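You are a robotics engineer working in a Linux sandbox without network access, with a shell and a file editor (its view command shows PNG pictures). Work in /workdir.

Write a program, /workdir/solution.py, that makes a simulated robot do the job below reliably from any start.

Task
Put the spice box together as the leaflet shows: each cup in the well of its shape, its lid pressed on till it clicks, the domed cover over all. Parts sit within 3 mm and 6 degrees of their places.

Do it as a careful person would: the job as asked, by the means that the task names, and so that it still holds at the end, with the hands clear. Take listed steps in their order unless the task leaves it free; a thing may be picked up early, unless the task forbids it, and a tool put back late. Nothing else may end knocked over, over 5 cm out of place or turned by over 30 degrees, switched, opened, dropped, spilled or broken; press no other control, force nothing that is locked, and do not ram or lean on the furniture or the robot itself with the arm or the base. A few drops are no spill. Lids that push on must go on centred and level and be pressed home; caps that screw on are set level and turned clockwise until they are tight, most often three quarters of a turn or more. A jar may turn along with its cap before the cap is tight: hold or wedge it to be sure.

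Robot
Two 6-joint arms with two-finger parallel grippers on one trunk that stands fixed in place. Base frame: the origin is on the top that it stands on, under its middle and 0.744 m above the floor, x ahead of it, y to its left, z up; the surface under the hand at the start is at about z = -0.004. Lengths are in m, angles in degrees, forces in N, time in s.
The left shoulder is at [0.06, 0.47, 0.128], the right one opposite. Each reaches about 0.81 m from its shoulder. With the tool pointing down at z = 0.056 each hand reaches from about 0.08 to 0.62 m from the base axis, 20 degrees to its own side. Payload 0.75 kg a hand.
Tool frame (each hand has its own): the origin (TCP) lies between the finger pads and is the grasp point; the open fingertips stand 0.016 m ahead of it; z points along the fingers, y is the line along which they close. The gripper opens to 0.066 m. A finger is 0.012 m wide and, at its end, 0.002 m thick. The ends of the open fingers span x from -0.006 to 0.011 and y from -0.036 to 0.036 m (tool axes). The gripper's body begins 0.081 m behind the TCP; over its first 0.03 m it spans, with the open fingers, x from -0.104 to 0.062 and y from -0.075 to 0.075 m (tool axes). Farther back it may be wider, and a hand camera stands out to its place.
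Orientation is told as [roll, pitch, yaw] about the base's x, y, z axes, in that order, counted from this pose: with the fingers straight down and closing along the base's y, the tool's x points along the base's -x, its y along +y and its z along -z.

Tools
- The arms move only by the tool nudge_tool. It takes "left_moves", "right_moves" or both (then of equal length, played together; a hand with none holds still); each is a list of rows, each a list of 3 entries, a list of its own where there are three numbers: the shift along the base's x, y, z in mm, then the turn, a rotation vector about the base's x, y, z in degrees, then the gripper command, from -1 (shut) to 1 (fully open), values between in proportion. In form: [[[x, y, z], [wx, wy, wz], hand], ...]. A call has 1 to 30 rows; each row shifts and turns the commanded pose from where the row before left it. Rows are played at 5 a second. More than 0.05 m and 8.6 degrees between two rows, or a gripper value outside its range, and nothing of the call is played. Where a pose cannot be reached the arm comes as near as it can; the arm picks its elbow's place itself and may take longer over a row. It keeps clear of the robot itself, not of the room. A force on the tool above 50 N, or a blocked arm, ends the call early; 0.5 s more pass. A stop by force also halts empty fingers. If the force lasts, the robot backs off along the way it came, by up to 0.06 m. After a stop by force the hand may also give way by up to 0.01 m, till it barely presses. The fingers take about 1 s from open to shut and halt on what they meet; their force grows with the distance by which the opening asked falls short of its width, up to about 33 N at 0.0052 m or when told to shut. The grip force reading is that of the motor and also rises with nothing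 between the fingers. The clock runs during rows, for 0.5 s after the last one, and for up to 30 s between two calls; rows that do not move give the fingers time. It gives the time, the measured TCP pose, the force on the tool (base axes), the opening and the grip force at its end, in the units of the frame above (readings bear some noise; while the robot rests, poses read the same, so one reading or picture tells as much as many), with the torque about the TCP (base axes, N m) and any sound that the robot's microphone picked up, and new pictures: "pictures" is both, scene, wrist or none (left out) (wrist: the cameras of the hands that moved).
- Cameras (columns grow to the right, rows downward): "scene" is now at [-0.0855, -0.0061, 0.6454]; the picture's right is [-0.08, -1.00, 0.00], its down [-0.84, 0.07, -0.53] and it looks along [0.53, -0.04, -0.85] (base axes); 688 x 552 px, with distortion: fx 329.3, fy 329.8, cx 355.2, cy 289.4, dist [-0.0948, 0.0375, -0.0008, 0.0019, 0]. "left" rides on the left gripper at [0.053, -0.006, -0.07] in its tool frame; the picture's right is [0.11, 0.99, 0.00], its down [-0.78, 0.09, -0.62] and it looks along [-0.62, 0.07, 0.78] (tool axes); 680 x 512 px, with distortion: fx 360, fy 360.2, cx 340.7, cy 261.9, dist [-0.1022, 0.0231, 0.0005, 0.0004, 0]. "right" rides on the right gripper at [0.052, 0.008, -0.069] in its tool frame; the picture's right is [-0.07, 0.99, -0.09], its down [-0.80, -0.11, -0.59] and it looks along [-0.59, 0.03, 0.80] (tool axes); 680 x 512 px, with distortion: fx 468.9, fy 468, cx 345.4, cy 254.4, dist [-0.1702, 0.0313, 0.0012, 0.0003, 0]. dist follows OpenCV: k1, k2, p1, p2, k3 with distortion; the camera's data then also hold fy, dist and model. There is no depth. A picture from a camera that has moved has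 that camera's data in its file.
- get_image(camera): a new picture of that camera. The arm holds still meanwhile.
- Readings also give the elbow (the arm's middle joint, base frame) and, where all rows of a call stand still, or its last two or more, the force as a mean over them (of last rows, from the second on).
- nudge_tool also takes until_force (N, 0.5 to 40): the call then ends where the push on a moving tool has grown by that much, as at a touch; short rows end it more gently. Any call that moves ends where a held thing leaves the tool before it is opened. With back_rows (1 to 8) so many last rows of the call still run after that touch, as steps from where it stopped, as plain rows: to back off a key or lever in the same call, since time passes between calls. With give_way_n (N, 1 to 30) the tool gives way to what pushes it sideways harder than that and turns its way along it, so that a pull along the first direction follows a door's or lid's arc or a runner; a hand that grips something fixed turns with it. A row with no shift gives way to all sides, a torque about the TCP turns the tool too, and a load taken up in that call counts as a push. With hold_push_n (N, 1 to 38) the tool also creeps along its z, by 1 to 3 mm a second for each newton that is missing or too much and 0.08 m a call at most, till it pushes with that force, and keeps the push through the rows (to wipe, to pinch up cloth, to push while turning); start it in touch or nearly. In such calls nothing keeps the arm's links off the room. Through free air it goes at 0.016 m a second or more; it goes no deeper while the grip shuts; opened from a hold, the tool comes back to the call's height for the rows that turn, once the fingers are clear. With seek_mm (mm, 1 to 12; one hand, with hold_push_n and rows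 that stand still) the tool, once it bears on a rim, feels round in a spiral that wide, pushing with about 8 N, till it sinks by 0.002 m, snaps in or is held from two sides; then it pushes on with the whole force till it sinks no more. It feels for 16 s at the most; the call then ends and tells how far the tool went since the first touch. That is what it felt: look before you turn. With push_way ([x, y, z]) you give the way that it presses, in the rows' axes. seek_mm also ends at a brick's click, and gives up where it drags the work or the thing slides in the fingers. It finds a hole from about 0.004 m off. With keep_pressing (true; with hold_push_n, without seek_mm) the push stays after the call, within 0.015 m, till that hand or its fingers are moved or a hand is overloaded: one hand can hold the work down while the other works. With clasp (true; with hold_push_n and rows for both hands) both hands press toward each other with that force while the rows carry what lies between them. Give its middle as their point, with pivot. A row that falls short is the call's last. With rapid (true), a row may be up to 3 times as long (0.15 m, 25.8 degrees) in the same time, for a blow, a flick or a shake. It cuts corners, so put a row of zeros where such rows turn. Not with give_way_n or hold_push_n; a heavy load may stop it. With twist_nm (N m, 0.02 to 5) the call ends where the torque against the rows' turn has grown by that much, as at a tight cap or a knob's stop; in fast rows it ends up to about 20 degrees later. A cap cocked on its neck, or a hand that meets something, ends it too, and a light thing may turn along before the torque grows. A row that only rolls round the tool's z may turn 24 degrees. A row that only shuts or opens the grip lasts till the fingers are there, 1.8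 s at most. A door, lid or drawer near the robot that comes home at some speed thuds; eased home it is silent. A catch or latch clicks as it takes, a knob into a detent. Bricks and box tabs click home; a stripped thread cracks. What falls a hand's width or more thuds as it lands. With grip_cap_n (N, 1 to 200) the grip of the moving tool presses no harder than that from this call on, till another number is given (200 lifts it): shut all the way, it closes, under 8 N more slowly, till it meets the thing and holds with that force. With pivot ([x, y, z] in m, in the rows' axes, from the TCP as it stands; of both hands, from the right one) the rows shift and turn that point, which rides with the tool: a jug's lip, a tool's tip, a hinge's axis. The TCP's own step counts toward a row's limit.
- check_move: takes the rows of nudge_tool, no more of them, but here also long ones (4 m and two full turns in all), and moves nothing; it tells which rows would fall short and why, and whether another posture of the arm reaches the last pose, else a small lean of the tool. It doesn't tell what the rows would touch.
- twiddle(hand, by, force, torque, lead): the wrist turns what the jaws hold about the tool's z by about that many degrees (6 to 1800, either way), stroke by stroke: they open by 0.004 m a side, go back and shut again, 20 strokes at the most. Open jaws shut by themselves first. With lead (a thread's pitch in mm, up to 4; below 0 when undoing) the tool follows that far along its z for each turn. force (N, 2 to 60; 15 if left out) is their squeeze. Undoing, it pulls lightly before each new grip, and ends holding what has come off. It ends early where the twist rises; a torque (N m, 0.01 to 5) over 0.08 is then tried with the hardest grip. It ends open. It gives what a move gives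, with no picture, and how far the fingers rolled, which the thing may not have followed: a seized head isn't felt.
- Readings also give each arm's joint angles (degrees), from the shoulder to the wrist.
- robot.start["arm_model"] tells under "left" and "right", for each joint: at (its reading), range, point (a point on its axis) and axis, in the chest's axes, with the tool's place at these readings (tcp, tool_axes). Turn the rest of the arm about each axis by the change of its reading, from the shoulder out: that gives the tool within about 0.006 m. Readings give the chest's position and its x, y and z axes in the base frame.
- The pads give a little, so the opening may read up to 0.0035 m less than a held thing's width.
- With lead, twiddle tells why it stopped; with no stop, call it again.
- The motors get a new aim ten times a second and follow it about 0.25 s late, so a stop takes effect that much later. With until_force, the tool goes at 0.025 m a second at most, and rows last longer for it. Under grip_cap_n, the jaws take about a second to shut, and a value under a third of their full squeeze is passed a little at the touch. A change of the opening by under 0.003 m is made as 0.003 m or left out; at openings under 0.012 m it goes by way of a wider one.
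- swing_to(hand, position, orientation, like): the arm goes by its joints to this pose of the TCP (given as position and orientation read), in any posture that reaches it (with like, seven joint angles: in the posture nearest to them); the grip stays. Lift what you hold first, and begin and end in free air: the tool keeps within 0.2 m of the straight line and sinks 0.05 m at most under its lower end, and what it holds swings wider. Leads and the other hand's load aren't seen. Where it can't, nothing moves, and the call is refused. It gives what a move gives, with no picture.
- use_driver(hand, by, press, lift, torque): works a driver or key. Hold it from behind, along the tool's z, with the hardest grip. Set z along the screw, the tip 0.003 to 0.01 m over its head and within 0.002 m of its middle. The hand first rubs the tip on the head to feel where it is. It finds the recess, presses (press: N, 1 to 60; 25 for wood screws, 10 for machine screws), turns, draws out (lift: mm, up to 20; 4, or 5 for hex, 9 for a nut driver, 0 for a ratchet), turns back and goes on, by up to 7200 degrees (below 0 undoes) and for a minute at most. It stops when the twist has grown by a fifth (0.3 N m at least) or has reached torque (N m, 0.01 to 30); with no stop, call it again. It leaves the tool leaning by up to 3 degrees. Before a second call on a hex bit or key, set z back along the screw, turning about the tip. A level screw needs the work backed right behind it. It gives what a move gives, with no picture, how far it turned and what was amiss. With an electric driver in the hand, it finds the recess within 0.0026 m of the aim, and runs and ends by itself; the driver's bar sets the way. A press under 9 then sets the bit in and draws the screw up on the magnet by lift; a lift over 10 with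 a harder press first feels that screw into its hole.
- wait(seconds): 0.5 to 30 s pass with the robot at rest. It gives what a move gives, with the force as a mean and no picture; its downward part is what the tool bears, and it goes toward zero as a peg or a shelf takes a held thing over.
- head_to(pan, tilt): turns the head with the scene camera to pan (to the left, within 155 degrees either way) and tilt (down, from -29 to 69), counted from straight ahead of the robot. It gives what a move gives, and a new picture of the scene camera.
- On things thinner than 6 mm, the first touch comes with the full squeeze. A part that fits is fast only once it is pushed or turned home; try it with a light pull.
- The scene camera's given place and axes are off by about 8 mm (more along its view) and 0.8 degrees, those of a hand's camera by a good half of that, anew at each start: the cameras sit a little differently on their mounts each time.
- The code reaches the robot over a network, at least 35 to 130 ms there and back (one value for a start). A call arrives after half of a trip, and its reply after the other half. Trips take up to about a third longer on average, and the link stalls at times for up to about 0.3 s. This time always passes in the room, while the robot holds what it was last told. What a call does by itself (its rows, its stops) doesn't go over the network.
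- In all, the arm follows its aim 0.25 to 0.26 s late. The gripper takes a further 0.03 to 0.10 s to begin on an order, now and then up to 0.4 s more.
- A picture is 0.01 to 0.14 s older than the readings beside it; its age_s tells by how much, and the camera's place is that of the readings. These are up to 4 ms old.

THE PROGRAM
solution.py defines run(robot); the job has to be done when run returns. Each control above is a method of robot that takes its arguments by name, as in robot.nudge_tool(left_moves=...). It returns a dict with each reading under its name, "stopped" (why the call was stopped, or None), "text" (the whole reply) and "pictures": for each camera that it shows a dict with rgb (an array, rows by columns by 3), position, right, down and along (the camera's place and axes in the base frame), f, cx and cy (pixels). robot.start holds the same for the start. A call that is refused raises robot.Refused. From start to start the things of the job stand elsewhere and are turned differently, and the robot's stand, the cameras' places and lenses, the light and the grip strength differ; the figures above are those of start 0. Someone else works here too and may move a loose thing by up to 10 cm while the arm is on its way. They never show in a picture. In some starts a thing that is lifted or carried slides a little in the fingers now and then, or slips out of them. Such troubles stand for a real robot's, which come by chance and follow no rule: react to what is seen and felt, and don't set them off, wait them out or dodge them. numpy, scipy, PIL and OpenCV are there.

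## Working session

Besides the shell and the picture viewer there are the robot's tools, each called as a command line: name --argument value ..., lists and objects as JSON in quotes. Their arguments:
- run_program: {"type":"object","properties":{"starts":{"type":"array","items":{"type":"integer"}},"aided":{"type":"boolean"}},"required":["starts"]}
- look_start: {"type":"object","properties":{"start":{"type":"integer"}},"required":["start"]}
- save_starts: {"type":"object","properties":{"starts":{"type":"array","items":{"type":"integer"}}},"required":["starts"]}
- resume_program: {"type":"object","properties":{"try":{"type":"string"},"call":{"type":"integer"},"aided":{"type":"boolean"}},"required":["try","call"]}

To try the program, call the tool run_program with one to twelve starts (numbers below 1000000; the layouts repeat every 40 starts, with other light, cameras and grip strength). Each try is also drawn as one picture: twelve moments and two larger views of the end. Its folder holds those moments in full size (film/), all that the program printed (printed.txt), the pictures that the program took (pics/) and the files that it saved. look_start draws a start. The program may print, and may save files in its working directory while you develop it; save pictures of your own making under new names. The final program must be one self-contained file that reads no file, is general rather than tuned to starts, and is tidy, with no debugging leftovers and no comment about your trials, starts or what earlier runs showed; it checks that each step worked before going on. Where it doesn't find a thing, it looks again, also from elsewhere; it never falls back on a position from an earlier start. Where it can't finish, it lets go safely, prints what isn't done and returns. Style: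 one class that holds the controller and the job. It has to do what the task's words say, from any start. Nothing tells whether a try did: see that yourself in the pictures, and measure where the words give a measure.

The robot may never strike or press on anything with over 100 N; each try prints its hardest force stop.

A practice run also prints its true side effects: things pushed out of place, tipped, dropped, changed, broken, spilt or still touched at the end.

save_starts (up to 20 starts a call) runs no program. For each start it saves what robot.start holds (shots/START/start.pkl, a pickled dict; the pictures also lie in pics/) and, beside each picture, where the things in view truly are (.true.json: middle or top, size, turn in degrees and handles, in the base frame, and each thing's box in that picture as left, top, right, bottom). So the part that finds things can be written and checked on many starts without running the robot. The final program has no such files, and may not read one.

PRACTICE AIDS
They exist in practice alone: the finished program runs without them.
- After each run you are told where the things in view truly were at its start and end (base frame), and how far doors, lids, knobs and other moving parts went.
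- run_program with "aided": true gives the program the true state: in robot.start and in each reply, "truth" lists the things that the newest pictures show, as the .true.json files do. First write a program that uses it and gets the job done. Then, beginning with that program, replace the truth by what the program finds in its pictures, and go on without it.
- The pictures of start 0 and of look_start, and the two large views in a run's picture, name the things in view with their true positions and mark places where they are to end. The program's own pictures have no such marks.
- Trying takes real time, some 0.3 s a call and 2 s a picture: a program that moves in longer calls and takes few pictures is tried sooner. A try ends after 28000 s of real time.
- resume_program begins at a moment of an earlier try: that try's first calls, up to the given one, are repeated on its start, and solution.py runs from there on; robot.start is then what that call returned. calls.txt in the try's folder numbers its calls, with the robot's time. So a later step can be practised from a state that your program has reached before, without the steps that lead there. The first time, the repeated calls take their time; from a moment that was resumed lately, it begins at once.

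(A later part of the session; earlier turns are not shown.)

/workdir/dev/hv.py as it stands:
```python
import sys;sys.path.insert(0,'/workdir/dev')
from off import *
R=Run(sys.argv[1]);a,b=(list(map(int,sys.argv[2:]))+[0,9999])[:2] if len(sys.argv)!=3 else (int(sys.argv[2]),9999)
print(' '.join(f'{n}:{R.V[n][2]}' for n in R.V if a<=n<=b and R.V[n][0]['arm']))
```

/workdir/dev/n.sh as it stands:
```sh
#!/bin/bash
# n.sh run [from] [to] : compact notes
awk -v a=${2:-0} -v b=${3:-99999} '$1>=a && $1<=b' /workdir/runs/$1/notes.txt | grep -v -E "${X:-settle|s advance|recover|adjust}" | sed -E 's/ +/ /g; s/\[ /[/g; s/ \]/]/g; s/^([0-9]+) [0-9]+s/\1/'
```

```bash
cd /workdir; cat src/5_see.py src/6_find.py
```

```text
    # ---- Seeing

    def picture(self, arm=None):
        """A new picture of an arm's camera, or of the scene camera."""
        name = arm.side if arm else "scene"
        data = self.robot.get_image(camera=name)["pictures"][name]
        view = SimpleNamespace(
            arm=arm, told=self.camera_pose(data), distortion=np.array(data["dist"], float),
            focal=np.array([data["f"], data["fy"]]), centre=np.array([data["cx"], data["cy"]]),
            image=cv2.GaussianBlur(data["rgb"].astype(np.float32), (0, 0), .7))
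        if arm:
            view.joints, view.opening = self.joints(arm) - arm.offsets, self.opening(arm)
            view.told = inv(self.read_pose(arm)) @ view.told
        self.place_camera(view)
        for holder in self.arms:
            if holder.held:
                holder.held.pose = self.tool(holder) @ holder.in_hand
        return view

    def place_camera(self, view):
        arm = view.arm
        if arm:
            view.tool = forward(arm.shoulder, view.joints + arm.offsets)
            view.pose = view.tool @ view.told @ arm.mount_error
        else:
            view.pose = view.told @ self.head_error

    def screens(self, view, part, frame):
        """The solids that may hide a part which lies at frame: (pose, scale, solid) each."""
        found = []
        if view.arm:
            for sign in (1, -1):
                finger = pose((0, sign * view.opening / 2, 0)) @ np.diag([1, sign, 1, 1])
                found.append((view.tool @ finger, 1., FINGER))
        for other in self.parts:
            joined = part.on_base is not None and other.on_base is not None
            place = frame @ inv(part.on_base) @ other.on_base if joined else other.pose
            if other is not part and place is not None and norm((place - frame)[:2, 3]) < 200:
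                found += [(place, self.scale, body) for body in other.solids]
        return found

    def own_edges(self, view, part, frame):
        """The edge points of a part that a view shows, their tangents and their kinds."""
        placed, eye = frame @ np.diag([self.scale] * 3 + [1]), view.pose[:3, 3]
        top, own_eye, pieces = HEIGHTS[part.kind], apply(inv(placed), eye), []
        from_above = own_eye[2] > (top + 5 if part.mouth else PLATE)
        looked_into = part.mouth and from_above
        for body in part.outlined:
            points, tangents = silhouette(body.points, to_pixels(view, apply(placed, body.points)),
                                          1. + np.ptp(body.points[:, 0]) / 40)
            plain = points[:, 2] < (top - 4 if looked_into else math.inf)
            pieces.append((points[plain], tangents[plain], PLAIN))
        for loop, kind in part.loops if from_above else part.underside:
            step = np.roll(loop, -1, 0) - loop
            pieces += [(loop + share * step, unit(step), kind)
                       for share in ((.25, .75) if kind in (FACE, RIM) else (.5,))]
        points, tangents = (np.vstack([piece[k] for piece in pieces]) for k in (0, 1))
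        kinds = np.concatenate([np.full(len(piece[0]), piece[2]) for piece in pieces])
        pixels = to_pixels(view, apply(placed, points))
        shown = ~np.any([hidden(points, own_eye, body.planes, -.3) for body in part.solids], 0)
        exits = points  # where the lines of sight leave the part
        if looked_into:
            inside = hidden(points, own_eye, part.mouth.planes, 0)
            shown |= inside | (kinds == RIM)
            sights = own_eye - points
            exits = points + sights * (inside * (top - points[:, 2]) / sights[:, 2])[:, None]
        shown &= ((pixels > 6) & (pixels < np.array(view.image.shape[1::-1]) - 7)).all(1)
        for place, scale, body in self.screens(view, part, frame):
            local = apply(inv(place) @ placed, np.vstack([own_eye, exits[shown]])) / scale
            shown[shown] = ~hidden(local[1:], local[0], body.planes, .6)
        return points[shown], tangents[shown], kinds[shown]

    def model_edges(self, view, part, frame):
        """A part's own edges; the base's come with those of all that is seated on it."""
        if part is not self.base:
            return self.own_edges(view, part, frame)
        pieces = []
        for other in self.parts:
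            if other.seated:
                points, tangents, kinds = self.own_edges(view, other, frame @ other.on_base)
                pieces.append((apply(other.on_base, points * self.scale) / self.scale,
                               tangents @ other.on_base[:3, :3].T, kinds))
        return [np.concatenate(column) for column in zip(*pieces)]

    def project_edges(self, view, frame, points, tangents):
        """The pixels of edge points, and the normals there (outward for a loop seen from above)."""
        pixels = to_pixels(view, apply(frame, points * self.scale))
        along = unit(to_pixels(view, apply(frame, (points + .1 * tangents) * self.scale)) - pixels)
        return pixels, np.c_[-along[:, 1], along[:, 0]]

    @staticmethod
    def nearest_edges(view, pixels, normals, kinds, reach, bead):
        """How far along each normal the likeliest edge lies, and whether there is one.

        reach is how far off an edge is likely to be and bead how wide a rim looks, in pixels.
        """
        steps = np.arange(-2.5 * reach - 6, 2.5 * reach + 6.1, .5)
        line = pixels[:, None] + steps[:, None] * normals[:, None]
        aside = np.c_[normals[:, 1], -normals[:, 0]][:, None]
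        colour = sum(sample(view.image, line + k * aside) for k in (-1.5, 0, 1.5)) / 3
        change = (colour[:, 4:] - colour[:, :-4]) / (colour.mean((1, 2), keepdims=True) + 100)
        size, rise, kinds = norm(change, axis=2), change.mean(2), kinds[:, None]
        pair = sum(np.roll(.15 * np.tanh(3 * (size + sign * rise)), sign * round(max(bead, 2.5)), 1)
                   for sign in (1, -1))
        strength = np.select([kinds == HOLE, kinds == RIM], [1.5 * change[..., 1], pair], size)
        before, here, after = strength[:, :-2], strength[:, 1:-1], strength[:, 2:]
        steps = steps[3:-3]
        peak = (here > before) & (here >= after) & (here > .045) & (abs(steps) < 2.5 * reach + 1.1)
        merit = peak * np.minimum(here, .3) * np.exp(-.5 * (steps / (reach + .5)) ** 2)
        merit[(kinds == FACE) & (change[:, 1:-1, 0] > -.04)] *= .3
        best = np.arange(len(pixels)), merit.argmax(1)
        bend = np.minimum(before[best] - 2 * here[best] + after[best], -1e-6)
        fine = np.clip(.25 * (before[best] - after[best]) / bend, -.5, .5)
        bloom = np.clip(1.5 * rise * (kinds != RIM), -.4, .4)  # bright spills into dark
        return steps[best[1]] + fine + bloom[:, 1:-1][best], merit[best] > 0

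    def fit(self, view, part, guess, spread, reach=5.):
        """Pull a part's model onto a picture's edges. spread: the doubt of the guess's six axes.

        The result's quality is the share of the model's visible edges that the picture has.
        """
        middle = pose(apply(guess, (0, 0, HEIGHTS[part.kind] * .8)))

        def moved(change):
            return middle @ pose(change[:3], change[3:]) @ inv(middle) @ guess

        bead = WALL * view.focal[0] / norm((middle - view.pose)[:3, 3])
        spread = np.array(spread, float)
        spread[5] *= 1 if part.repeat > 15 or toppled(guess) else .02
        change, prior = np.zeros(6), np.diag(1 / spread ** 2)
        for width in np.r_[np.geomspace(reach, 1., 7), 1., 1.]:
            frame = moved(change)
            points, tangents, kinds = self.model_edges(view, part, frame)
            if len(points) < 12:
                return SimpleNamespace(part=part, pose=guess, quality=0., count=0)
            pixels, normals = self.project_edges(view, frame, points, tangents)
            miss, found = self.nearest_edges(view, pixels, normals, kinds, width, bead)
            slopes = np.array([
                ((to_pixels(view, apply(moved(change + step), points * self.scale)) - pixels)
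                 * normals).sum(1) for step in np.eye(6) * .01]) / .01
            update = np.zeros(6)
            for _ in range(3):
                weighted = slopes * found / (width ** 2 + 2 * (miss - update @ slopes) ** 2)
                update = np.linalg.solve(weighted @ slopes.T + prior,
                                         weighted @ miss - prior @ change)
            change += update
        good = found & (abs(miss - update @ slopes) < 1.3)
        return SimpleNamespace(part=part, view=view, pose=moved(change), quality=good.mean(),
                               count=good.sum(), points=points[good], normals=normals[good],
                               pixels=(pixels + miss[:, None] * normals)[good])

    def refit(self, view, part, guess, spread, reach):
        """The best of some fits that trust the guess less and less."""
        fits = [self.fit(view, part, guess, np.array(spread) * share, max(reach * share, 1.5))
                for share in (.25, .5, 1)]
        return max(fits, key=lambda fit: fit.quality)

    def refit_among(self, view, part, spread, guesses):
        """A part's fit at its pose or, if that is poor, a clearly better one from other guesses."""
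        best = self.refit(view, part, part.pose, spread, 8.)
        wanted = best.quality + .08
        for guess in guesses if best.quality < .78 else []:
            fit = self.fit(view, part, guess, spread, 10.)
            if fit.quality > max(wanted, best.quality):
                best = fit
        return best

    def search(self, view, part, guess, radius, swing=0.):
        """The best match of a part's edges among shifts and turns in the plane it stands on."""
        step = 2. if part.shape else 3.
        zoom = view.focal[0] / norm(guess[:3, 3] - view.pose[:3, 3])
        dx, dy = (cv2.Sobel(view.image, -1, *order, scale=.25)
                  / (view.image.mean(2, keepdims=True) + 100) for order in ((1, 0), (0, 1)))
        energy = (dx * dx + dy * dy).sum(2, keepdims=True) + .1 ** 2
        field = np.dstack([(dx * dx - dy * dy).sum(2), 2 * (dx * dy).sum(2)]) / energy
        field = cv2.GaussianBlur(field, (0, 0), max(.7, .6 * step * zoom))
        line = np.arange(-(radius // step), radius // step + 1) * step
        shifts = np.array([(x, y, 0) for x in line for y in line if math.hypot(x, y) <= radius])
        turns = np.linspace(-swing, swing, 1 + 2 * int(swing / (6 if part.shape else 3)))
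        middle, best, best_score = apply(guess, (0, 0, HEIGHTS[part.kind] / 2)), guess, -1.
        for angle in turns if len(turns) > 1 else [0]:
            frame = pose(middle, (0, 0, angle)) @ pose(-middle) @ guess
            points, tangents, _ = self.model_edges(view, part, frame)
            if len(points) < 12:
                continue
            x, y = self.project_edges(view, frame, points, tangents)[1].T
            pixels = to_pixels(view, apply(frame, points * self.scale) + shifts[:, None])
            scores = (sample(field, pixels) * np.c_[x * x - y * y, 2 * x * y]).sum(2).mean(1)
            if scores.max() > best_score:
                best, best_score = pose(shifts[scores.argmax()]) @ frame, scores.max()
        return best

    def adjust(self, fits):
        """Calibrate joints, cameras, the parts' size and the table's height on fits of the base.

        Returns each fit's remaining error in pixels.
        """
        spread = np.r_[np.tile([1.5, 1., 1., 3., 3., 3., 6., 6., 6., .4, .4, .4, 2., 2., 2.], 2),
                       8., 8., 12., .8, .8, .8, .04, 8.]

        def misses(values):
            known = values[:38] * spread
            for arm, own in zip(self.arms, known[:30].reshape(2, 15)):
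                arm.offsets, arm.mount_error = own[:6], pose(own[6:9], own[9:12])
                arm.shoulder = SHOULDERS[arm.side] + own[12:]
            self.head_error = pose(known[30:33], known[33:36])
            self.scale, self.table = 1 + known[36], known[37] - 4
            self.base.pose = pose((*values[38:40], self.table), (0, 0, values[40]))
            found = []
            for fit in fits:
                self.place_camera(fit.view)
                pixels = to_pixels(fit.view, apply(self.base.pose, fit.points * self.scale))
                found.append(((pixels - fit.pixels) * fit.normals).sum(1))
            return found

        first = np.r_[np.zeros(38), fits[0].pose[:2, 3], yaw_of(fits[0].pose)]
        solved = least_squares(lambda guess: np.r_[np.concatenate(misses(guess)) / 4, guess[:38]],
                               first, max_nfev=12)
        return np.sqrt([np.mean(miss ** 2) for miss in misses(solved.x)])

    # ---- Finding things

    @staticmethod
    def warmth(view):
        """Positive on brass and copper, negative on the blue table, near zero on grey."""
        return (view.image[..., 0] - view.image[..., 2]) / (view.image.sum(2) + 20)

    @staticmethod
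    def patches(mask):
        """The pixels of each connected patch of a mask, largest first."""
        _, labels, stats, _ = cv2.connectedComponentsWithStats(mask.astype(np.uint8))
        order = 1 + np.argsort(-stats[1:, cv2.CC_STAT_AREA])
        return [np.argwhere(labels == k)[:, ::-1] for k in order if stats[k, cv2.CC_STAT_AREA] > 14]

    @staticmethod
    def hull_mask(view, pixels):
        mask = np.zeros(view.image.shape[:2], np.uint8)
        return cv2.fillConvexPoly(mask, cv2.convexHull(pixels.astype(np.int32)), 1) > 0

    def find_table(self):
        """Find the table's outline and the leaflet that leans back on it."""
        view = self.picture()
        warmth = self.warmth(view)
        green = (view.image[..., 1] - view.image[..., 2]) / (view.image.sum(2) + 20)
        middle = to_pixels(view, np.mgrid[80:350:10, -300:300:10, 0:1].reshape(3, -1).T)[None]
        blue = np.percentile(sample(warmth, middle), 40)
        whiteness = view.image.min(2)
        self.grey = np.median(warmth[(whiteness > np.percentile(whiteness, 97))])
        self.blue = .6 * blue + .4 * self.grey
        kernel = np.ones((5, 5))
        cloth = (warmth < self.blue) & (green < np.median(sample(green, middle)) + .03)
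        pixels = self.patches(cv2.morphologyEx(cloth.astype(np.uint8), cv2.MORPH_OPEN, kernel))[0]
        on_table = self.hull_mask(view, pixels)
        rim = cv2.approxPolyDP(cv2.convexHull(pixels.astype(np.int32)), 5, True)[:, 0]
        self.table_edges = ConvexHull(to_plane(view, rim, self.table)[:, :2]).equations
        paper = on_table & (abs(warmth - self.grey) < .04)
        paper &= whiteness > .78 * np.percentile(whiteness[paper], 99)
        pixels = self.patches(cv2.morphologyEx(paper.astype(np.uint8), cv2.MORPH_CLOSE, kernel))[0]
        rim = cv2.approxPolyDP(cv2.convexHull(pixels.astype(np.int32)), 2, True)[:, 0]
        corners = to_plane(view, rim, self.table)
        sides = np.roll(corners, -1, 0) - corners
        front = np.argmax(sides[:, 1])
        yaw = math.degrees(math.atan2(-sides[front, 0], sides[front, 1]))
        face = pose(corners[front], (0, 0, yaw)) @ pose((-8, 0, 0), (0, 19, 0))
        on_face = to_plane(view, rim, face[:3, 0] @ face[:3, 3], face[:3, 0])
        across = apply(inv(face), on_face)[:, 1]
        self.leaflet = SimpleNamespace(pose=face @ pose((0, (across.max() + across.min()) / 2, 0)),
                                       half=np.ptp(across) / 2 + 10)

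    def brass_patches(self, view):
        """The pixels of each brass or copper patch on the table that is no known part."""
        known = np.zeros(view.image.shape[:2], np.uint8)
        for part in self.parts:
            if part.pose is not None:
                points = apply(part.pose, part.points * self.scale)
                if apply(inv(view.pose), points)[:, 2].min() > 30:
                    known |= self.hull_mask(view, to_pixels(view, points))
        brass = (self.warmth(view) > self.grey + .07) & (cv2.dilate(known, np.ones((9, 9))) == 0)
        pixels = np.argwhere(brass)[:, ::-1]
        if len(pixels):
            points = to_plane(view, pixels, self.table + 15)
            face = self.leaflet.pose
            crossings = to_plane(view, pixels, face[:3, 0] @ face[:3, 3], face[:3, 0])
            printed = abs(apply(inv(face), crossings)[:, 1]) < self.leaflet.half
            printed &= apply(inv(face), points)[:, 0] > 0
            brass[brass] = ~printed & self.on_table(points, 12)
        return self.patches(brass)

    def on_table(self, points, margin):
        return (points[:, :2] @ self.table_edges[:, :2].T + self.table_edges[:, 2]).max(1) < -margin

    def watch(self, view, parts):
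        """Forget the places of those standing parts where a scene picture shows bare table."""
        blue, eye = (self.warmth(view) < self.blue).astype(np.float32), view.pose[:3, 3]
        balls = np.vstack([piece for arm in self.arms for piece in
                           arm_balls(arm.shoulder, self.joints(arm), self.opening(arm))])
        for part in parts:
            standing = part is self.base or (part.on_base is None and not self.holder(part))
            if standing and part.pose is not None:
                points = part.solids[0].points
                inner = (points + points.mean(0)) / 2 if part.shape else points * (.8, .8, 1)
                inner = apply(part.pose, inner * self.scale)
                passing = norm(np.cross(unit(inner - eye)[:, None], balls[:, :3] - eye), axis=2)
                in_sight = (passing > balls[:, 3] + 15).all(1)
                bare = sample(blue, to_pixels(view, inner)[None]) * in_sight
                if bare.mean() > (.7 if part.shape else .17):
                    self.set_pose(part, None)

    def check_scene(self):
        """Make sure that neither the base nor the cover has been moved meanwhile."""
        known = [part for part in (self.base, self.cover) if part.pose is not None]
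        view = self.picture()
        self.watch(view, known)
        if self.holder(self.cover) and self.base.pose is not None:
            spots = [to_plane(view, patch, self.table).mean(0)
                     for patch in self.brass_patches(view) if len(patch) > 400]
            if any(norm(spot - self.base.pose[:3, 3]) < 200 for spot in spots):
                self.set_pose(self.base, None)  # it shows beside the cover that hides its old place
        for part in known:
            if part.pose is None:
                raise Trouble(f"the {part.name} is not where it was")

    def scan(self, view):
        """Find the base and the cover in a picture, and return the places of the other patches."""
        for part, swing, least in ((self.base, 180, .7), (self.cover, 0, .5), (self.base, 180, .7)):
            fits = []
            for pixels in self.brass_patches(view) if part.pose is None else []:
                points = to_plane(view, pixels, self.table + .45 * HEIGHTS[part.kind])[:, :2]
                for middle in disc_middles(points, 82):
                    guess = self.search(view, part, pose((*middle, self.table)), 36, swing)
                    fits.append(self.fit(view, part, guess, (9, 9, 4, .5, .5, 5), 2.))
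            best = max(fits, key=lambda fit: fit.quality, default=None)
            if best and best.quality > least:
                self.set_pose(part, raised(best.pose, self.table - best.pose[2, 3]))
                self.base_is_rough |= part is self.base
        return [to_plane(view, pixels, self.table + 15).mean(0)
                for pixels in self.brass_patches(view)]

    def scan_scene(self):
        """Look over the table with the arms out of the way; unknown things are kept as strays."""
        if self.cover.pose is None:
            self.lift_hands()
        self.withdraw()
        view = self.picture()
        self.watch(view, self.parts)
        self.strays = self.scan(view)
        return view

    def set_pose(self, part, frame):
        """Note where a part stands, or None if it is lost; what is on the base goes along."""
        part.pose = frame if frame is None or tilt_of(frame) > 5 else upright(frame)
        for other in self.parts[1:]:
            if other.on_base is not None and part is self.base:
                other.pose = None if frame is None else part.pose @ other.on_base

    def calibration_views(self, arm):
        """Fits of the base from postures that differ as much as the room allows."""
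        top = apply(self.base.pose, np.array([0, 0, HEIGHTS["base"]]))
        tools = [tool for _, tool in self.viewpoints(arm, top, (185, 250), (0, -18, 15, -36, 28))]
        if not tools:
            raise Trouble(f"the {arm.side} hand has no view of the base")
        postures = np.array([inverse(arm.shoulder, tool) for tool in tools])
        chosen = [0]
        while len(chosen) < min(9, len(tools)):
            apart = norm((postures[:, None] - postures[chosen]) * (2, 2, 2, 2, 2, .6), axis=2)
            chosen.append(apart.min(1).argmax())
        fits = []
        for index in sorted(chosen, key=lambda index: postures[index, 5]):
            self.travel(arm, tools[index])
            view = self.picture(arm)
            guess = self.search(view, self.base, self.base.pose, 42, 6)
            fit = self.fit(view, self.base, guess, (20, 20, 15, 6, 6, 6), 10.)
            if fit.quality > .8 and fit.count > 90:
                fits.append(fit)
        return fits

    def calibrate(self):
        """Learn how arms and cameras differ from their readings, with the base as the gauge."""
        for least in (6, 5, 4, 3):
            self.base.pose = self.cover.pose = None
            view = self.scan_scene()
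            if self.base.pose is None:
                continue
            before = self.fit(view, self.base, self.base.pose, (9, 9, 9, 1, 1, 5), 2.)
            left, right = (self.calibration_views(arm) for arm in self.arms)
            self.withdraw()
            after = self.fit(self.picture(), self.base, before.pose, (9, 9, 1, .2, .2, 5), 2.)
            unmoved = after.quality > .7 and norm((after.pose - before.pose)[:2, 3]) < 2
            if unmoved and min(len(left), len(right)) >= least:
                fits = [before, *left, *right]
                errors = self.adjust(fits)
                self.adjust(list(itertools.compress(fits, errors < 3 * np.median(errors))))
                self.cover.pose, self.base_is_rough = None, False
                return
        raise Trouble("the base cannot be measured")

    def look_at(self, point, distances, side=(0, 0)):
        """A picture of a point by the free hand that gets there most easily, from some side."""
        options = [(effort - 6 * unit(apply(tool, arm.mount[:3, 3]) - point)[:2] @ side, arm, tool)
                   for arm in self.arms if not arm.held
                   for effort, tool in self.viewpoints(arm, point, distances, (-10, 5, -25, 20))]
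        if not options:
            return None
        _, arm, tool = min(options, key=lambda option: option[0])
        self.travel(arm, tool)
        if arm.grip < 1:
            self.set_grip(arm, OPEN)
        return self.picture(arm)

    def missing(self):
        return [part for part in self.parts if part.pose is None]

    def grounded(self, part, frame):
        """A frame raised or lowered until a part in it touches the plane z = 0."""
        return raised(frame, -apply(frame, part.points * self.scale)[:, 2].min())

    def upright_guesses(self, view, part, spot, radius):
        return [self.search(view, part, pose(spot), radius, part.repeat // 30 * 15)]

    def toppled_guesses(self, view, part, spot, radius):
        """Likely poses, in a slanting view, of a lid turned over or of a cup that shows an end."""
        x, y, z = unit(view.pose[:3, 3] - spot)
        if z > .92:
            return []
        top = HEIGHTS[part.kind] * self.scale
        lying, over = (pose(spot, (0, 0, math.degrees(math.atan2(x, -y))))
                       @ self.grounded(part, pose(turn=(tilt, 0, 0)) @ pose((0, 0, -top / 2)))
                       for tilt in (part.side_tilt, 180))
        if part.kind == "lid":
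            return [self.search(view, part, guess, radius, 180) for guess in (lying, over)]
        swing = math.degrees(math.acos(.25 / math.hypot(x, y)))
        guess = self.search(view, part, lying, radius, swing)
        end = to_pixels(view, apply(guess, outline(part.shape, top, -7)))[None]
        hollow = np.median(sample(self.warmth(view), end)) > self.grey + .22
        return [guess if hollow else guess @ pose((0, 0, top), (0, 180, 0))]

    def identify(self, view, spots, radius, spread):
        """Tell which of the missing cups and lids is within a radius of one of some spots."""
        for guesses, least in ((self.upright_guesses, .75), (self.toppled_guesses, .78)):
            fits = [self.fit(view, part, guess, spread, 4.)
                    for part in self.missing() if part.shape
                    for spot in spots for guess in guesses(view, part, spot, radius)]
            good = [fit for fit in fits if fit.quality > least and fit.count > 70]
            if good:
                best = max(good, key=lambda fit: fit.quality)
                self.set_pose(best.part, best.pose)
                return

    def inspect(self, spots, side=(0, 0)):
        """Take a close look at some spots on the table, as long as a part is missing."""
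        for spot in sorted(spots, key=lambda spot: spot[1]):
            view = self.missing() and self.look_at(spot, (165, 220), side)
            if view:
                self.identify(view, [(*spot[:2], self.table)], 24, (4, 4, 1.5, .5, .5, 6))

    def look_around(self, part):
        """Search with the hands' cameras on the base, and then all over the table."""
        view = self.base.pose is not None and self.look_at(self.base.pose[:3, 3], (200, 250))
        if view:
            levels = [raised(self.base.pose, height)[:3, 3] for height in (8, 16, 37)]
            self.identify(view, levels, 70, (4, 4, 4, 5, 5, 6))
            if part.kind == "cup" and part.pose is not None and self.seat_error(part)[0] < 4:
                part.on_base = inv(self.base.pose) @ part.pose
        grid = np.mgrid[-30:550:190, -475:500:190].reshape(2, -1).T
        for spot in grid[self.on_table(grid, 0)]:
            view = part.pose is None and self.look_at((*spot, self.table), (280, 220))
            if view:
                self.inspect(self.scan(view))

    def find(self, part):
        """Make sure of the places of a part and the base, looking again and from elsewhere."""
        self.watch(self.picture(), self.parts)
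        for side in ((0, 0), (-1, 0), (0, 1), (0, -1), (1, 0)):
            if self.missing():
                self.scan_scene()
                self.inspect(self.strays, side)
        for needed in (self.base, part):
            if needed.pose is None:
                self.look_around(needed)
            if needed.pose is None:
                raise Trouble(f"the {needed.name} is not to be found")
        if not self.missing():
            self.strays = []
        view = self.base_is_rough and self.look_at(self.base.pose[:3, 3], (200, 250))
        if view:
            self.track(view, self.base, 24)
        self.base_is_rough = False

    def track(self, view, part, radius):
        """Measure a standing part anew, which must be within a radius of where it was."""
        guess = self.search(view, part, part.pose, radius) if radius > 3 else part.pose
        tilt = 3. if toppled(guess) else .2
        fit = self.refit(view, part, guess, (radius / 3, radius / 3, .7, tilt, tilt, 3), 5.)
        if fit.quality < .55 or fit.count < 10 + radius:
            self.set_pose(part, None)
            raise Trouble(f"the {part.name} is not where it was")
        self.set_pose(part, fit.pose)

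    def track_seated(self, view, part):
        """Measure where a part sits within the play of its seat."""
        guess = raised(part.pose, (self.seat_of(part) - part.pose)[2, 3])
        fit = self.fit(view, part, guess, (.5, .5, .15, .3, .3, 1. if part.repeat > 15 else .1), 3.)
        part.pose = fit.pose if fit.quality > .6 and fit.count > 40 else guess
        part.on_base = inv(self.base.pose) @ part.pose

    def track_held(self, view):
        """Measure how a part sits in the fingers, also after it has slid."""
        arm, part = view.arm, view.arm.held
        pinch = view.tool @ pose(PINCH)
        slid = [raised(pinch @ pose((aside, 0, 0), (0, tilt, 0)) @ inv(pinch) @ part.pose, -down)
                for aside in (0, -4, 4) for down in range(-8, 17, 4) for tilt in (0, -12, 12)]
        best = self.refit_among(view, part, (2, 2, 2, 4, 4, 5), slid)
        if best.quality < .55:
            raise Trouble(f"the {part.name} does not show in the fingers")
        part.pose, arm.in_hand = best.pose, inv(view.tool) @ best.pose
```

```bash
cd /workdir; cat src/7_choose.py
```

```text
    # ---- Choosing how to carry a part

    def seat_of(self, part):
        if part.kind == "cup":
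            return self.base.pose @ well_pose(part.shape, self.scale)
        if part.kind == "lid":
            rim = self.cups[part.shape].pose @ pose((0, 0, HEIGHTS["cup"] * self.scale))
            return raised(upright(rim), -PLUG * self.scale)
        return raised(self.base.pose, BASE_PROFILE[-1][1] * self.scale)

    def width_of(self, part, grasp):
        """How wide a part is between the fingers; a grasp is a tool pose in the part's frame."""
        body = part.solids[0 if toppled(grasp @ DOWN) else -1]
        return np.ptp(body.points[:, :2] @ unit(grasp[:2, 1])) * self.scale

    def tipping(self, part, grasp):
        """How a part in a slanting grasp is tipped over its edge to be set down.

        Where it would not stand up from there, it is laid on its side.
        """
        angle = max(tilt_of(grasp @ DOWN) - GREATEST_LEAN, 0)
        if angle > SAFE_TILT[part.kind]:
            angle = max(angle, part.side_tilt)
        away = unit(grasp[:3, 2] * (1, 1, 0))
        edge = away * (part.points @ away).max() * self.scale
        return self.grounded(part, pose(edge, np.cross((0, 0, 1), away) * angle) @ pose(-edge))

    def efforts(self, arm, part, frame, grasps, empty, tipping=LEVEL):
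        """The effort of each grasp on a part at frame, for each of the TURNS about its z."""
        posts = self.posts(skip=[part])
        opening = self.width_of(part, grasps[0]) + GAPE
        table = np.empty((len(grasps), len(TURNS)))
        for row, column in np.ndindex(table.shape):
            tool = frame @ spin(TURNS[column]) @ tipping @ grasps[row]
            effort = self.effort(arm, hovering(part, tool, empty), posts, opening)
            if effort < math.inf:
                effort = max(effort, self.effort(arm, tool, posts, opening))
            table[row, column] = effort
        return table

    def free_spots(self, part):
        """Places to set a part down: those near to both shoulders, and some near to the part."""
        radius = np.ptp(part.solids[0].points[:, 0]) / 2 + 22
        grid = np.mgrid[90:520:25, -400:401:25].reshape(2, -1).T
        feet = [(*arm.shoulder[:2], 155, 10) for arm in self.arms]
        posts = np.vstack([self.posts(skip=[part]), feet])
        spots = [spot for spot in grid[self.on_table(grid, radius + 20)]
                 if self.room(np.array([[*spot, self.table, radius]]), posts) > 0]
        shared = sorted(spots, key=lambda spot: max(norm(spot - foot[:2]) for foot in feet))
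        near = sorted(spots, key=lambda spot: norm(spot - part.pose[:2, 3]))
        return [pose((*spot, self.table)) for spot in shared[:8] + shared[8:32:4] + near[:9:3]]

    def ways_down(self, part):
        """Arms, grasps and free spots with which a held or toppled part can be set down."""
        def slanting(yaw, slant):
            place = (0, 0, TOPPLED_GRIP[part.kind] * self.scale)
            return [tool_at(place, yaw, slant), tool_at(place, yaw + 180, -slant)]

        holder, starts, ways = self.holder(part), [], []
        if holder:
            starts.append((0, holder, inv(holder.in_hand)))
        for arm, lean in itertools.product([] if holder else self.arms, RIGHTING_LEANS):
            grasps = slanting(0, tilt_of(part.pose) - lean)
            taking = self.efforts(arm, part, part.pose, grasps, True) + (GREATEST_LEAN - lean) / 5
            for row, column in np.argwhere((taking < math.inf) & (TURNS % 90 == 0)):
                grasp = spin(TURNS[column]) @ grasps[row]
                if abs((part.pose @ grasp)[2, 1]) < .3:
                    starts.append((taking[row, column], arm, grasp))
        starts = sorted(starts, key=lambda start: start[0])[:6]
        for (taking, arm, grasp), spot in itertools.product(starts, self.free_spots(part)):
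            tipping = self.tipping(part, grasp)
            rest = self.efforts(arm, part, spot, [grasp], False, tipping)[0]
            if tilt_of(tipping) > SAFE_TILT[part.kind]:
                yaw = math.degrees(math.atan2(grasp[1, 2], grasp[0, 2]))
                grasps = slanting(yaw, part.side_tilt - RIGHTING_LEANS[0])
                rest += 2 * RELAY_EFFORT + np.min([self.efforts(
                    other, part, spot, grasps, True, tipping) for other in self.arms], (0, 1))
            goal = spot @ spin(TURNS[rest.argmin()])
            ways.append(Way(taking + rest.min(), arm, grasp, goal, False))
        return ways

    def ways_on(self, part):
        """Arms, grasps and goals for a part: its seat, or spots to take it anew from."""
        def combined(first, second):
            """Efforts of taking and putting, for each turn of the part in between."""
            return first + np.array([np.roll(second, -k, 1) for k in range(len(TURNS))])

        def ways(frame, afterwards, final):
            for arm, own, taking in starts:
                putting = self.efforts(arm, part, frame, own, False)
                total = combined(taking, putting) + afterwards[:, None, None]
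                turn, row, column = np.unravel_index(total.argmin(), total.shape)
                yield Way(total.min(), arm, spin(TURNS[column]) @ own[row],
                          frame @ spin(TURNS[turn]), final)

        grip = HANDLING[part.kind].grip * self.scale
        grasps = [tool_at((0, 0, grip + abs(lean) / 36), 0, lean) for lean in LEANS]
        step = SHAPES[part.shape].grip_step if part.kind == "cup" else 15
        widths = np.array([self.width_of(part, spin(turn) @ DOWN) for turn in TURNS])
        style = ((LEANS[:, None] / 12) ** 2
                 + np.where(TURNS % step, math.inf, (widths - min(widths)) / 5))
        holder, seat = self.holder(part), self.seat_of(part)
        if holder:
            starts = [(holder, [inv(holder.in_hand)], np.where(TURNS, math.inf, 0)[None])]
        else:
            starts = [(arm, grasps, style + self.efforts(arm, part, part.pose, grasps, True))
                      for arm in self.arms]
        fitting = np.where(TURNS % part.repeat, math.inf, 0)
        options = list(ways(seat, fitting, True))
        if min(way.effort for way in options) > RELAY_EFFORT:
            endings = [(combined(style, self.efforts(arm, part, seat, grasps, False))
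                        + fitting[:, None, None]).min(0) for arm in self.arms]
            for spot in self.free_spots(part):
                rest = np.min([combined(ending, self.efforts(arm, part, spot, grasps, True))
                               for arm, ending in zip(self.arms, endings)], (0, 2, 3))
                options += ways(spot, rest + RELAY_EFFORT, False)
        return options

    def plan(self, part, give_up=False):
        """The easiest way with a part that the robot agrees to."""
        holder = self.holder(part)
        lying = toppled(DOWN @ holder.in_hand if holder else part.pose)
        while True:
            ways = self.ways_down(part) if lying or give_up else self.ways_on(part)
            way = min(ways, key=lambda way: way.effort, default=None)
            if way is None or way.effort == math.inf:
                raise Trouble(f"the {part.name} cannot be brought to its place")
            ends = [(way.goal @ self.tipping(part, way.grasp) @ way.grasp, False),
                    (part.pose @ way.grasp, True)]
            if all(self.vet(way.arm, tool) and self.vet(way.arm, hovering(part, tool, empty))
                   for tool, empty in ends[:1 if holder else 2]):
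                return way
```

```bash
cd /workdir; cat src/8_job.py
```

```text
    # ---- Handling a part

    def take(self, arm, part, grasp):
        width = self.width_of(part, grasp)
        self.travel(arm, hovering(part, part.pose @ grasp))
        self.set_grip(arm, width + GAPE)
        self.track(self.picture(arm), part, 12)
        self.settle(arm, part.pose @ grasp @ pose((0, 0, -25)), 2., 4.)
        self.track(self.picture(arm), part, 6)
        self.settle(arm, part.pose @ grasp, 1., 1.2)
        self.set_grip(arm, 0)
        if not -5 < self.opening(arm) - width < 3:
            part.pose = None
            raise Trouble(f"the fingers missed the {part.name}")
        arm.held, arm.in_hand = part, inv(self.tool(arm)) @ part.pose
        self.track_held(self.picture(arm))
        self.slide(arm, raised(self.tool(arm), 25))
        if part is self.cover:
            pull = -self.reading[arm.side + "_contact_force"][2]
            self.cover_weight = float(np.clip(pull - LIFTING_DRAG, 2, 10))

    def bring_over(self, arm, goal, height, sideways, upward):
        self.settle(arm, raised(goal, height) @ inv(arm.in_hand), sideways, upward)

    def height_over(self, arm, goal):
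        return (self.tool(arm) @ arm.in_hand)[2, 3] - goal[2, 3]

    def press(self, arm, goal, height, push, radius=0., sideways=(0, 0)):
        """Lower a part to a height over a goal and press it down, circling by a radius."""
        tool, force = raised(goal, height) @ inv(arm.in_hand), np.array([*sideways, -push])
        path = self.line(arm, self.tool(arm), tool, 1.5)
        shifts = [(0, 0, 0)] * 2 + (list(ring(radius, 0)[::6]) if radius else []) + [(0, 0, 0)]
        forces = [arm.force] * len(path) + [(arm.force + force) / 2] + [force] * (len(shifts) - 1)
        path += [inverse(arm.shoulder, pose(shift) @ tool) for shift in shifts]
        self.follow(arm, path, forces)

    def feel_in(self, arm, goal):
        """Circle under a light push until the held part sinks into the opening below it."""
        inside = level = HANDLING[arm.held.kind].entry * self.scale - 1.5
        for radius in (0, 1.4, 2.4, 3.4):
            self.press(arm, goal, level, 6., radius)
            if self.clicked or self.height_over(arm, goal) < inside:
                return
            inside = max(inside, self.height_over(arm, goal) - 1)

    def ease_off(self, arm):
        self.follow(arm, [self.joints(arm)] * 2, [arm.force / 2, np.zeros(3)])

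    def press_home(self, arm, seat, limit):
        """Press harder in small steps up to a limit in N, steering against drift."""
        push, steer = 8, np.zeros(2)
        for _ in range(20):
            height = self.height_over(arm, seat)
            self.press(arm, seat, height - 1.5, push, sideways=steer)
            drift = (self.tool(arm) @ arm.in_hand - seat)[:2, 3]
            steer = -unit(drift) * np.clip(2.5 * (norm(drift) - .6), 0, push / 4)
            stalled = self.height_over(arm, seat) > height - .5
            if push < limit and self.reading[arm.side + "_contact_force"][2] < 37:
                push += 4 if stalled else 2
            elif stalled:
                break
        self.ease_off(arm)

    def press_cup(self, arm, cup):
        """Press a cup that stands in its well home, with the fingertips wedged in its mouth.

        If an earlier pressing has left it leaning, it is also pushed back upright.
        """
        def tool_in(frame):
            mouth = (frame @ pose((0, 0, HEIGHTS["cup"] * self.scale)))[:3, 3]
            return pose(mouth, turn_of(self.tool(arm))) @ pose(-PINCH)

        self.look_over(arm, cup)
        seat, (_, height, turned_by) = self.seat_of(cup), self.seat_error(cup)
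        if height < 1 and turned_by < 3:
            return
        limit = 47 if cup.presses else min(18 + 4 * height, 47)
        arm.in_hand = inv(tool_in(seat)) @ seat
        self.set_grip(arm, self.width_of(cup, inv(arm.in_hand)) - 14)
        self.settle(arm, raised(tool_in(cup.pose), 11), 1., 2.)
        self.slide(arm, raised(tool_in(cup.pose), 2), 3.)
        righting = (tool_in(seat) - tool_in(cup.pose))[:3, 3] * (1, 1, 0) * (cup.presses % 3 > 0)
        with contextlib.suppress(Trouble):
            self.press_home(arm, pose(righting) @ seat, limit)
        self.set_grip(arm, self.opening(arm) - 5)
        self.rise(arm, cup)
        cup.presses += 1
        cup.on_base = inv(self.base.pose) @ pose(seat[:3, 3], (0, 0, yaw_of(cup.pose)))

    def rise(self, arm, part):
        """Draw the empty fingers off a part, to where their camera shows it."""
        self.slide(arm, raised(self.tool(arm), 25), 5.)
        self.slide(arm, raised(self.tool(arm), HANDLING[part.kind].hover - 25) @ pose((10, 0, 0)))
        self.set_grip(arm, OPEN)

    def let_go(self, arm):
        part = arm.held
        self.set_grip(arm, self.opening(arm) + GAPE)
        arm.held = None
        self.rise(arm, part)

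    def set_down(self, arm, spot):
        part = arm.held
        goal = spot @ self.tipping(part, inv(arm.in_hand))
        self.travel(arm, raised(goal, 30) @ inv(arm.in_hand))
        self.track_held(self.picture(arm))
        self.bring_over(arm, goal, 6, 3., 3.)
        self.press(arm, goal, 0, 3.)
        self.ease_off(arm)
        part.pose = goal if tilt_of(goal) > SAFE_TILT[part.kind] else spot
        self.let_go(arm)
        self.track(self.picture(arm), part, 22)

    def put_in(self, arm, turn):
        """Bring the held part over its seat, work it in and let go if it has gone in."""
        part = arm.held
        _, hover, entry, pushes = HANDLING[part.kind]
        entry, planned = entry * self.scale, arm.in_hand
        self.travel(arm, raised(self.seat_of(part) @ turn, hover) @ inv(arm.in_hand))
        for height in (hover - 5 if part is self.cover else 21, entry + 4):
            view = self.picture(arm)
            self.track_held(view)
            if tilt_of(inv(planned) @ arm.in_hand) > 5:
                raise Trouble(f"the {part.name} has tilted in the fingers")
            if part is not self.cover:
                self.track(view, self.base, 3)
            if part.kind == "lid":
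                self.track_seated(view, self.cups[part.shape])
            goal = self.seat_of(part) @ turn
            self.bring_over(arm, goal, height, 1.2, 3.)
        self.bring_over(arm, goal, entry + 4, .8, 2.)
        self.clicked = False
        with contextlib.suppress(Trouble):  # a stop ends the pressing; what came of it is checked
            self.feel_in(arm, goal)
            for push in pushes:
                if not self.clicked:
                    self.press(arm, goal, self.height_over(arm, goal) - 2, push)
            self.ease_off(arm)
        if part.kind == "lid":
            part.pose, part.seated = goal, self.clicked
            if not self.clicked:
                raise Trouble(f"the {part.name} does not click")
        else:
            self.track_held(self.picture(arm))
            aside, height, turned_by = self.seat_error(part)
            if aside > 6 or height > (2.5 if part is self.cover else entry - 1) or turned_by > 9:
                raise Trouble(f"the {part.name} does not go in")
        part.on_base = inv(self.base.pose) @ part.pose
        self.let_go(arm)
        if part.kind != "cup":
            self.check_seated(arm, part)

    def seat_error(self, part):
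        """How far a part is beside its seat, above or well below it, and turned or tilted."""
        off = inv(self.seat_of(part)) @ part.pose
        yaw = yaw_of(off)
        fitting = yaw if part.repeat == 15 else round(yaw / part.repeat) * part.repeat
        return norm(off[:2, 3]), max(off[2, 3], -3 - off[2, 3]), norm(turn_of(off @ spin(-fitting)))

    def look_over(self, arm, part):
        """Measure a part that was put in; one that has gone astray is to be taken anew."""
        view = self.picture(arm)
        if part is not self.cover:
            self.track(view, self.base, 8)
        leaning = [raised(part.pose, lean / 3) @ pose(turn=axis) for lean in (10, 18, 26)
                   for axis in ring(lean, 0)[::4] if part.kind == "cup"]
        fit = self.refit_among(view, part, (2, 2, 2, 3, 3, 4), leaning)
        part.pose, part.on_base = fit.pose, inv(self.base.pose) @ fit.pose
        aside, _, turned_by = self.seat_error(part)
        if not part.seated and (fit.quality < .55 or aside > 6 or turned_by > 15):
            part.on_base = None
            self.set_pose(part, None if fit.quality < .55 else fit.pose)
            raise Trouble(f"the {part.name} has not stayed in its place")
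        return view

    def check_seated(self, arm, part):
        """A cup that is not home is to be pressed twice more before it is taken out again."""
        view = self.look_over(arm, part)
        _, height, turned_by = self.seat_error(part)
        slack = (1.4, 1., 1.4, 1.6)[min(part.presses, 3)]
        if not part.seated and (height > 1.8 * slack or turned_by > 3.2 * slack):
            if part.presses % 3 == 0:
                part.on_base = None
            raise Trouble(f"the {part.name} is not quite home")
        part.seated = True
        self.track_seated(view, part)

    def recover(self):
        """After trouble: give up what is not held fast, and lift the hands clear."""
        for arm in self.arms:
            part = arm.held
            arm.setbacks.append((self.joints(arm), SETBACK_EFFORT))
            self.base_is_rough |= part is self.cover
            if part and self.opening(arm) < 6:
                part.pose = arm.held = None
            if not arm.held and arm.grip == -1:
                self.set_grip(arm, self.opening(arm) + GAPE)
        self.lift_hands()

    def put_away(self):
        """Set down on the table whatever is still held, and park the arms."""
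        for arm in self.arms:
            if arm.held:
                self.set_down(arm, self.plan(arm.held, give_up=True).goal)
        self.withdraw()

    # ---- The job

    def advance(self, part):
        """Bring a part one step on: to its seat, or to where it can be taken anew."""
        self.find(part)
        way = self.plan(part)
        arm, turn = way.arm, inv(self.seat_of(part)) @ way.goal
        if part.on_base is not None:
            self.travel(arm, hovering(part, part.pose @ way.grasp))
            if part.kind == "cup":
                self.press_cup(arm, part)
            self.check_seated(arm, part)
            return
        if not arm.held:
            if part is self.cover and way.final and self.seat_error(part)[0] > 150:
                self.travel(arm, raised(way.goal @ way.grasp, 25))
                self.track(self.picture(arm), self.base, 8)
            self.take(arm, part, way.grasp)
        if way.final:
            self.put_in(arm, turn)
        else:
            self.set_down(arm, way.goal)

    def prepare(self):
        self.fold_arms()
        self.robot.head_to(pan=0, tilt=60)
        self.find_table()

    def survey(self):
        self.calibrate()
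        self.find_table()

    def install(self, part):
        for _ in range(6):
            if part.seated:
                return
            self.advance(part)
        raise Trouble(f"the {part.name} gets no nearer to its place")

    def attempt(self, step, *arguments):
        """Do a step, recovering from trouble and trying again. Returns whether it worked."""
        for _ in range(8):
            try:
                step(*arguments)
                return True
            except (Trouble, self.robot.Refused) as trouble:
                print("Trouble:", trouble)
            with contextlib.suppress(Trouble, self.robot.Refused):
                self.recover()
        return False

    def run(self):
        if self.attempt(self.prepare) and self.attempt(self.survey):
            for part in self.parts[1:]:
                if not self.attempt(self.install, part):
                    break
        self.attempt(self.put_away)
        undone = [part.name for part in self.parts if not part.seated]
        print("Not in place: " + ", ".join(undone) if undone else "The spice box is put together.")


def run(robot):
    SpiceBoxJob(robot).run()
```

```bash
cd /workdir/dev; cat lay2.py; cat i1.py; cat show.py; python3 hv.py 036_start181 351 420; ./n.sh 036_start181 | head -60
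```

```text
_install=Dev.install
def install(j,part):
    if part.kind=='lid' and not getattr(part,'laid',0):
        part.laid=1
        j.find(part);opts=[];spots=j.free_spots(part)
        for arm in j.arms:
            for lean in(-36,36):
                g=tool_at((0,0,16),0,lean);e=j.efforts(arm,part,part.pose,[g],True)[0];k=e.argmin();t=TURNS[k]
                if e[k]==math.inf: continue
                tip=pose((0,0,72))@spin(t)@pose(turn=(0,np.sign(lean)*108,0))@spin(-t);gg=spin(t)@g
                for s in spots:
                    if j.room(np.array([[*s[:3,3],75]]),j.posts(skip=[part]))<0: continue
                    p=j.efforts(arm,part,s,[gg],False,tip)[0]
                    opts.append((e[k]+p.min(),arm,gg,s@spin(TURNS[p.argmin()])@tip))
        e,arm,g,goal=min(opts,key=lambda o:o[0],default=(math.inf,0,0,0));j.note('LAY',part.name,e)
        if e<40:
            j.take(arm,part,g);j.travel(arm,goal@inv(arm.in_hand));j.set_grip(arm,60);arm.held=None;part.pose=None;j.lift_hands()
    _install(j,part)
Dev.install=install
"""i1.py RUN n... : identification offline"""
import sys;sys.path.insert(0,'/workdir/dev')
from off import *
R=Run(sys.argv[1]);j=R.job
ims=[]
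for n in map(int,sys.argv[2:]):
    v=R.view(n)
    fits=[];f0=j.fit
    def f(*a,**k):
        r=f0(*a,**k);fits.append(r);return r
    j.fit=f
    sp=min(j.strays,key=lambda s:norm(to_pixels(v,s)-(400,280)))
    print(n,sp,v.pose[:3,3],[p.name for p in j.missing()])
    j.identify(v,[(*sp[:2],j.table)],24,(4,4,1.5,.5,.5,6))
    j.fit=f0
    for r in sorted(fits,key=lambda r:-r.quality)[:2]:
        print('  ',r.part.name,'%.2f'%r.quality,r.count,r.pose[:3,3],r.pose[:3,2]);ims.append(label(overlay(j,v,[(r.part,r.pose)],crop=360),'%d %.2f'%(n,r.quality)))
mont(ims,4)
"""show.py run n1 n2 ... : pictures with the best fit of each part"""
from off import *
R=Run(sys.argv[1]);job=R.job;ims=[];N=[int(a) for a in sys.argv[2:] if a.isdigit()];crop='c' in sys.argv
for n in N:
    best={}
    for f in R.fits:
        if f[0]==n and f[6]>=best.get(f[1],(0,)*7)[6]: best[f[1]]=f
    v=R.view(n);im=v.rgb.copy();t='%d %s'%(n,v.who)
    if len(best)>3: best=dict([max(best.items(),key=lambda e:e[1][6])])
    for name,f in best.items():
        for k,(P,se) in f[9].items(): R.P[k].pose=P;R.P[k].on_base,R.P[k].seated=se
        P,Tn,D=job.model_edges(v,R.P[name],f[5]);t+=' %s %.2f'%(name,f[6])
        if crop: ims.append(label(overlay(job,v,[(R.P[name],f[5])],480,rot=bool(v.arm)),'%d %s %.2f'%(n,name,f[6])))
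        if len(P):
            u,nn=job.project_edges(v,f[5],P,Tn);m,fo=job.nearest_edges(v,u,nn,D,1.,bead(v,f[5]))
            for a,g in zip(u,fo&(abs(m)<1.3)): cv2.circle(im,tuple(np.round(a*16).astype(int)),14,(0,255,0) if g else (255,0,255),-1,cv2.LINE_AA,4)
    if not crop: ims.append(label(im[::-1,::-1].copy() if v.arm else cv2.resize(im,(680,512)),t))
mont(ims,min(len(ims),4 if crop else 3 if len(ims)!=4 else 2))
356:take 361:take 367:take 382:look_at 388:look_at 394:look_at 400:look_at 407:look_at 410:look_at 413:look_at 416:look_at
352 LAY square lid 4.386103320992361
356 track square lid q0.96/155 [-0.1 0.1 -0.2] [-0. -0. -0.] z-0.4
361 track square lid q0.97/140 [0.1 -0.1 -0.5] [-0.1 -0.1 -0.1] z-0.9
367 held 3 q1.00/93 [1.5 0.7 -0.1] [-0.5 -0.3 1.1] pinch [3.2 -0.1 10.7] w11.9
407 look_around square lid
553 !! advance the square lid is not to be found
587 look_around square lid
724 !! advance the square lid is not to be found
756 look_around square lid
899 !! advance the square lid is not to be found
933 look_around square lid
1085 !! advance the square lid is not to be found
1119 look_around square lid
1265 !! advance the square lid is not to be found
1299 look_around square lid
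1454 !! advance the square lid is not to be found
1488 look_around square lid
1637 !! advance the square lid is not to be found
1671 look_around square lid
1829 !! advance the square lid is not to be found
1831 real 1530
```

```bash
cd /workdir/dev; python3 i1.py 036_start181 382 388 394 400
```

```text
382 [ 268.8  -201.43   11.45] [ 239.7  -227.49  169.37] ['square lid']
   square lid 0.29 47 [ 277.56 -209.6    -3.89] [-0.  0.  1.]
388 [ 268.5  -201.6    11.45] [ 153.45 -202.31  127.73] ['square lid']
   square lid 0.49 85 [ 277.51 -207.31   10.98] [-0.47  0.49 -0.73]
   square lid 0.36 59 [ 257.14 -199.76   -3.57] [0. 0. 1.]
394 [ 268.66 -201.47   11.45] [247.98 -87.87 128.35] ['square lid']
   square lid 0.54 95 [ 274.11 -209.9    11.75] [-0.52  0.41 -0.75]
   square lid 0.37 62 [ 273.81 -188.97   13.97] [ 0.  0. -1.]
400 [ 268.73 -201.4    11.45] [ 249.16 -314.72  128.28] ['square lid']
   square lid 0.71 119 [ 274.85 -205.33   12.44] [-0.5   0.46 -0.73]
   square lid 0.29 46 [ 273.9  -192.4    -5.15] [0. 0. 1.]
```

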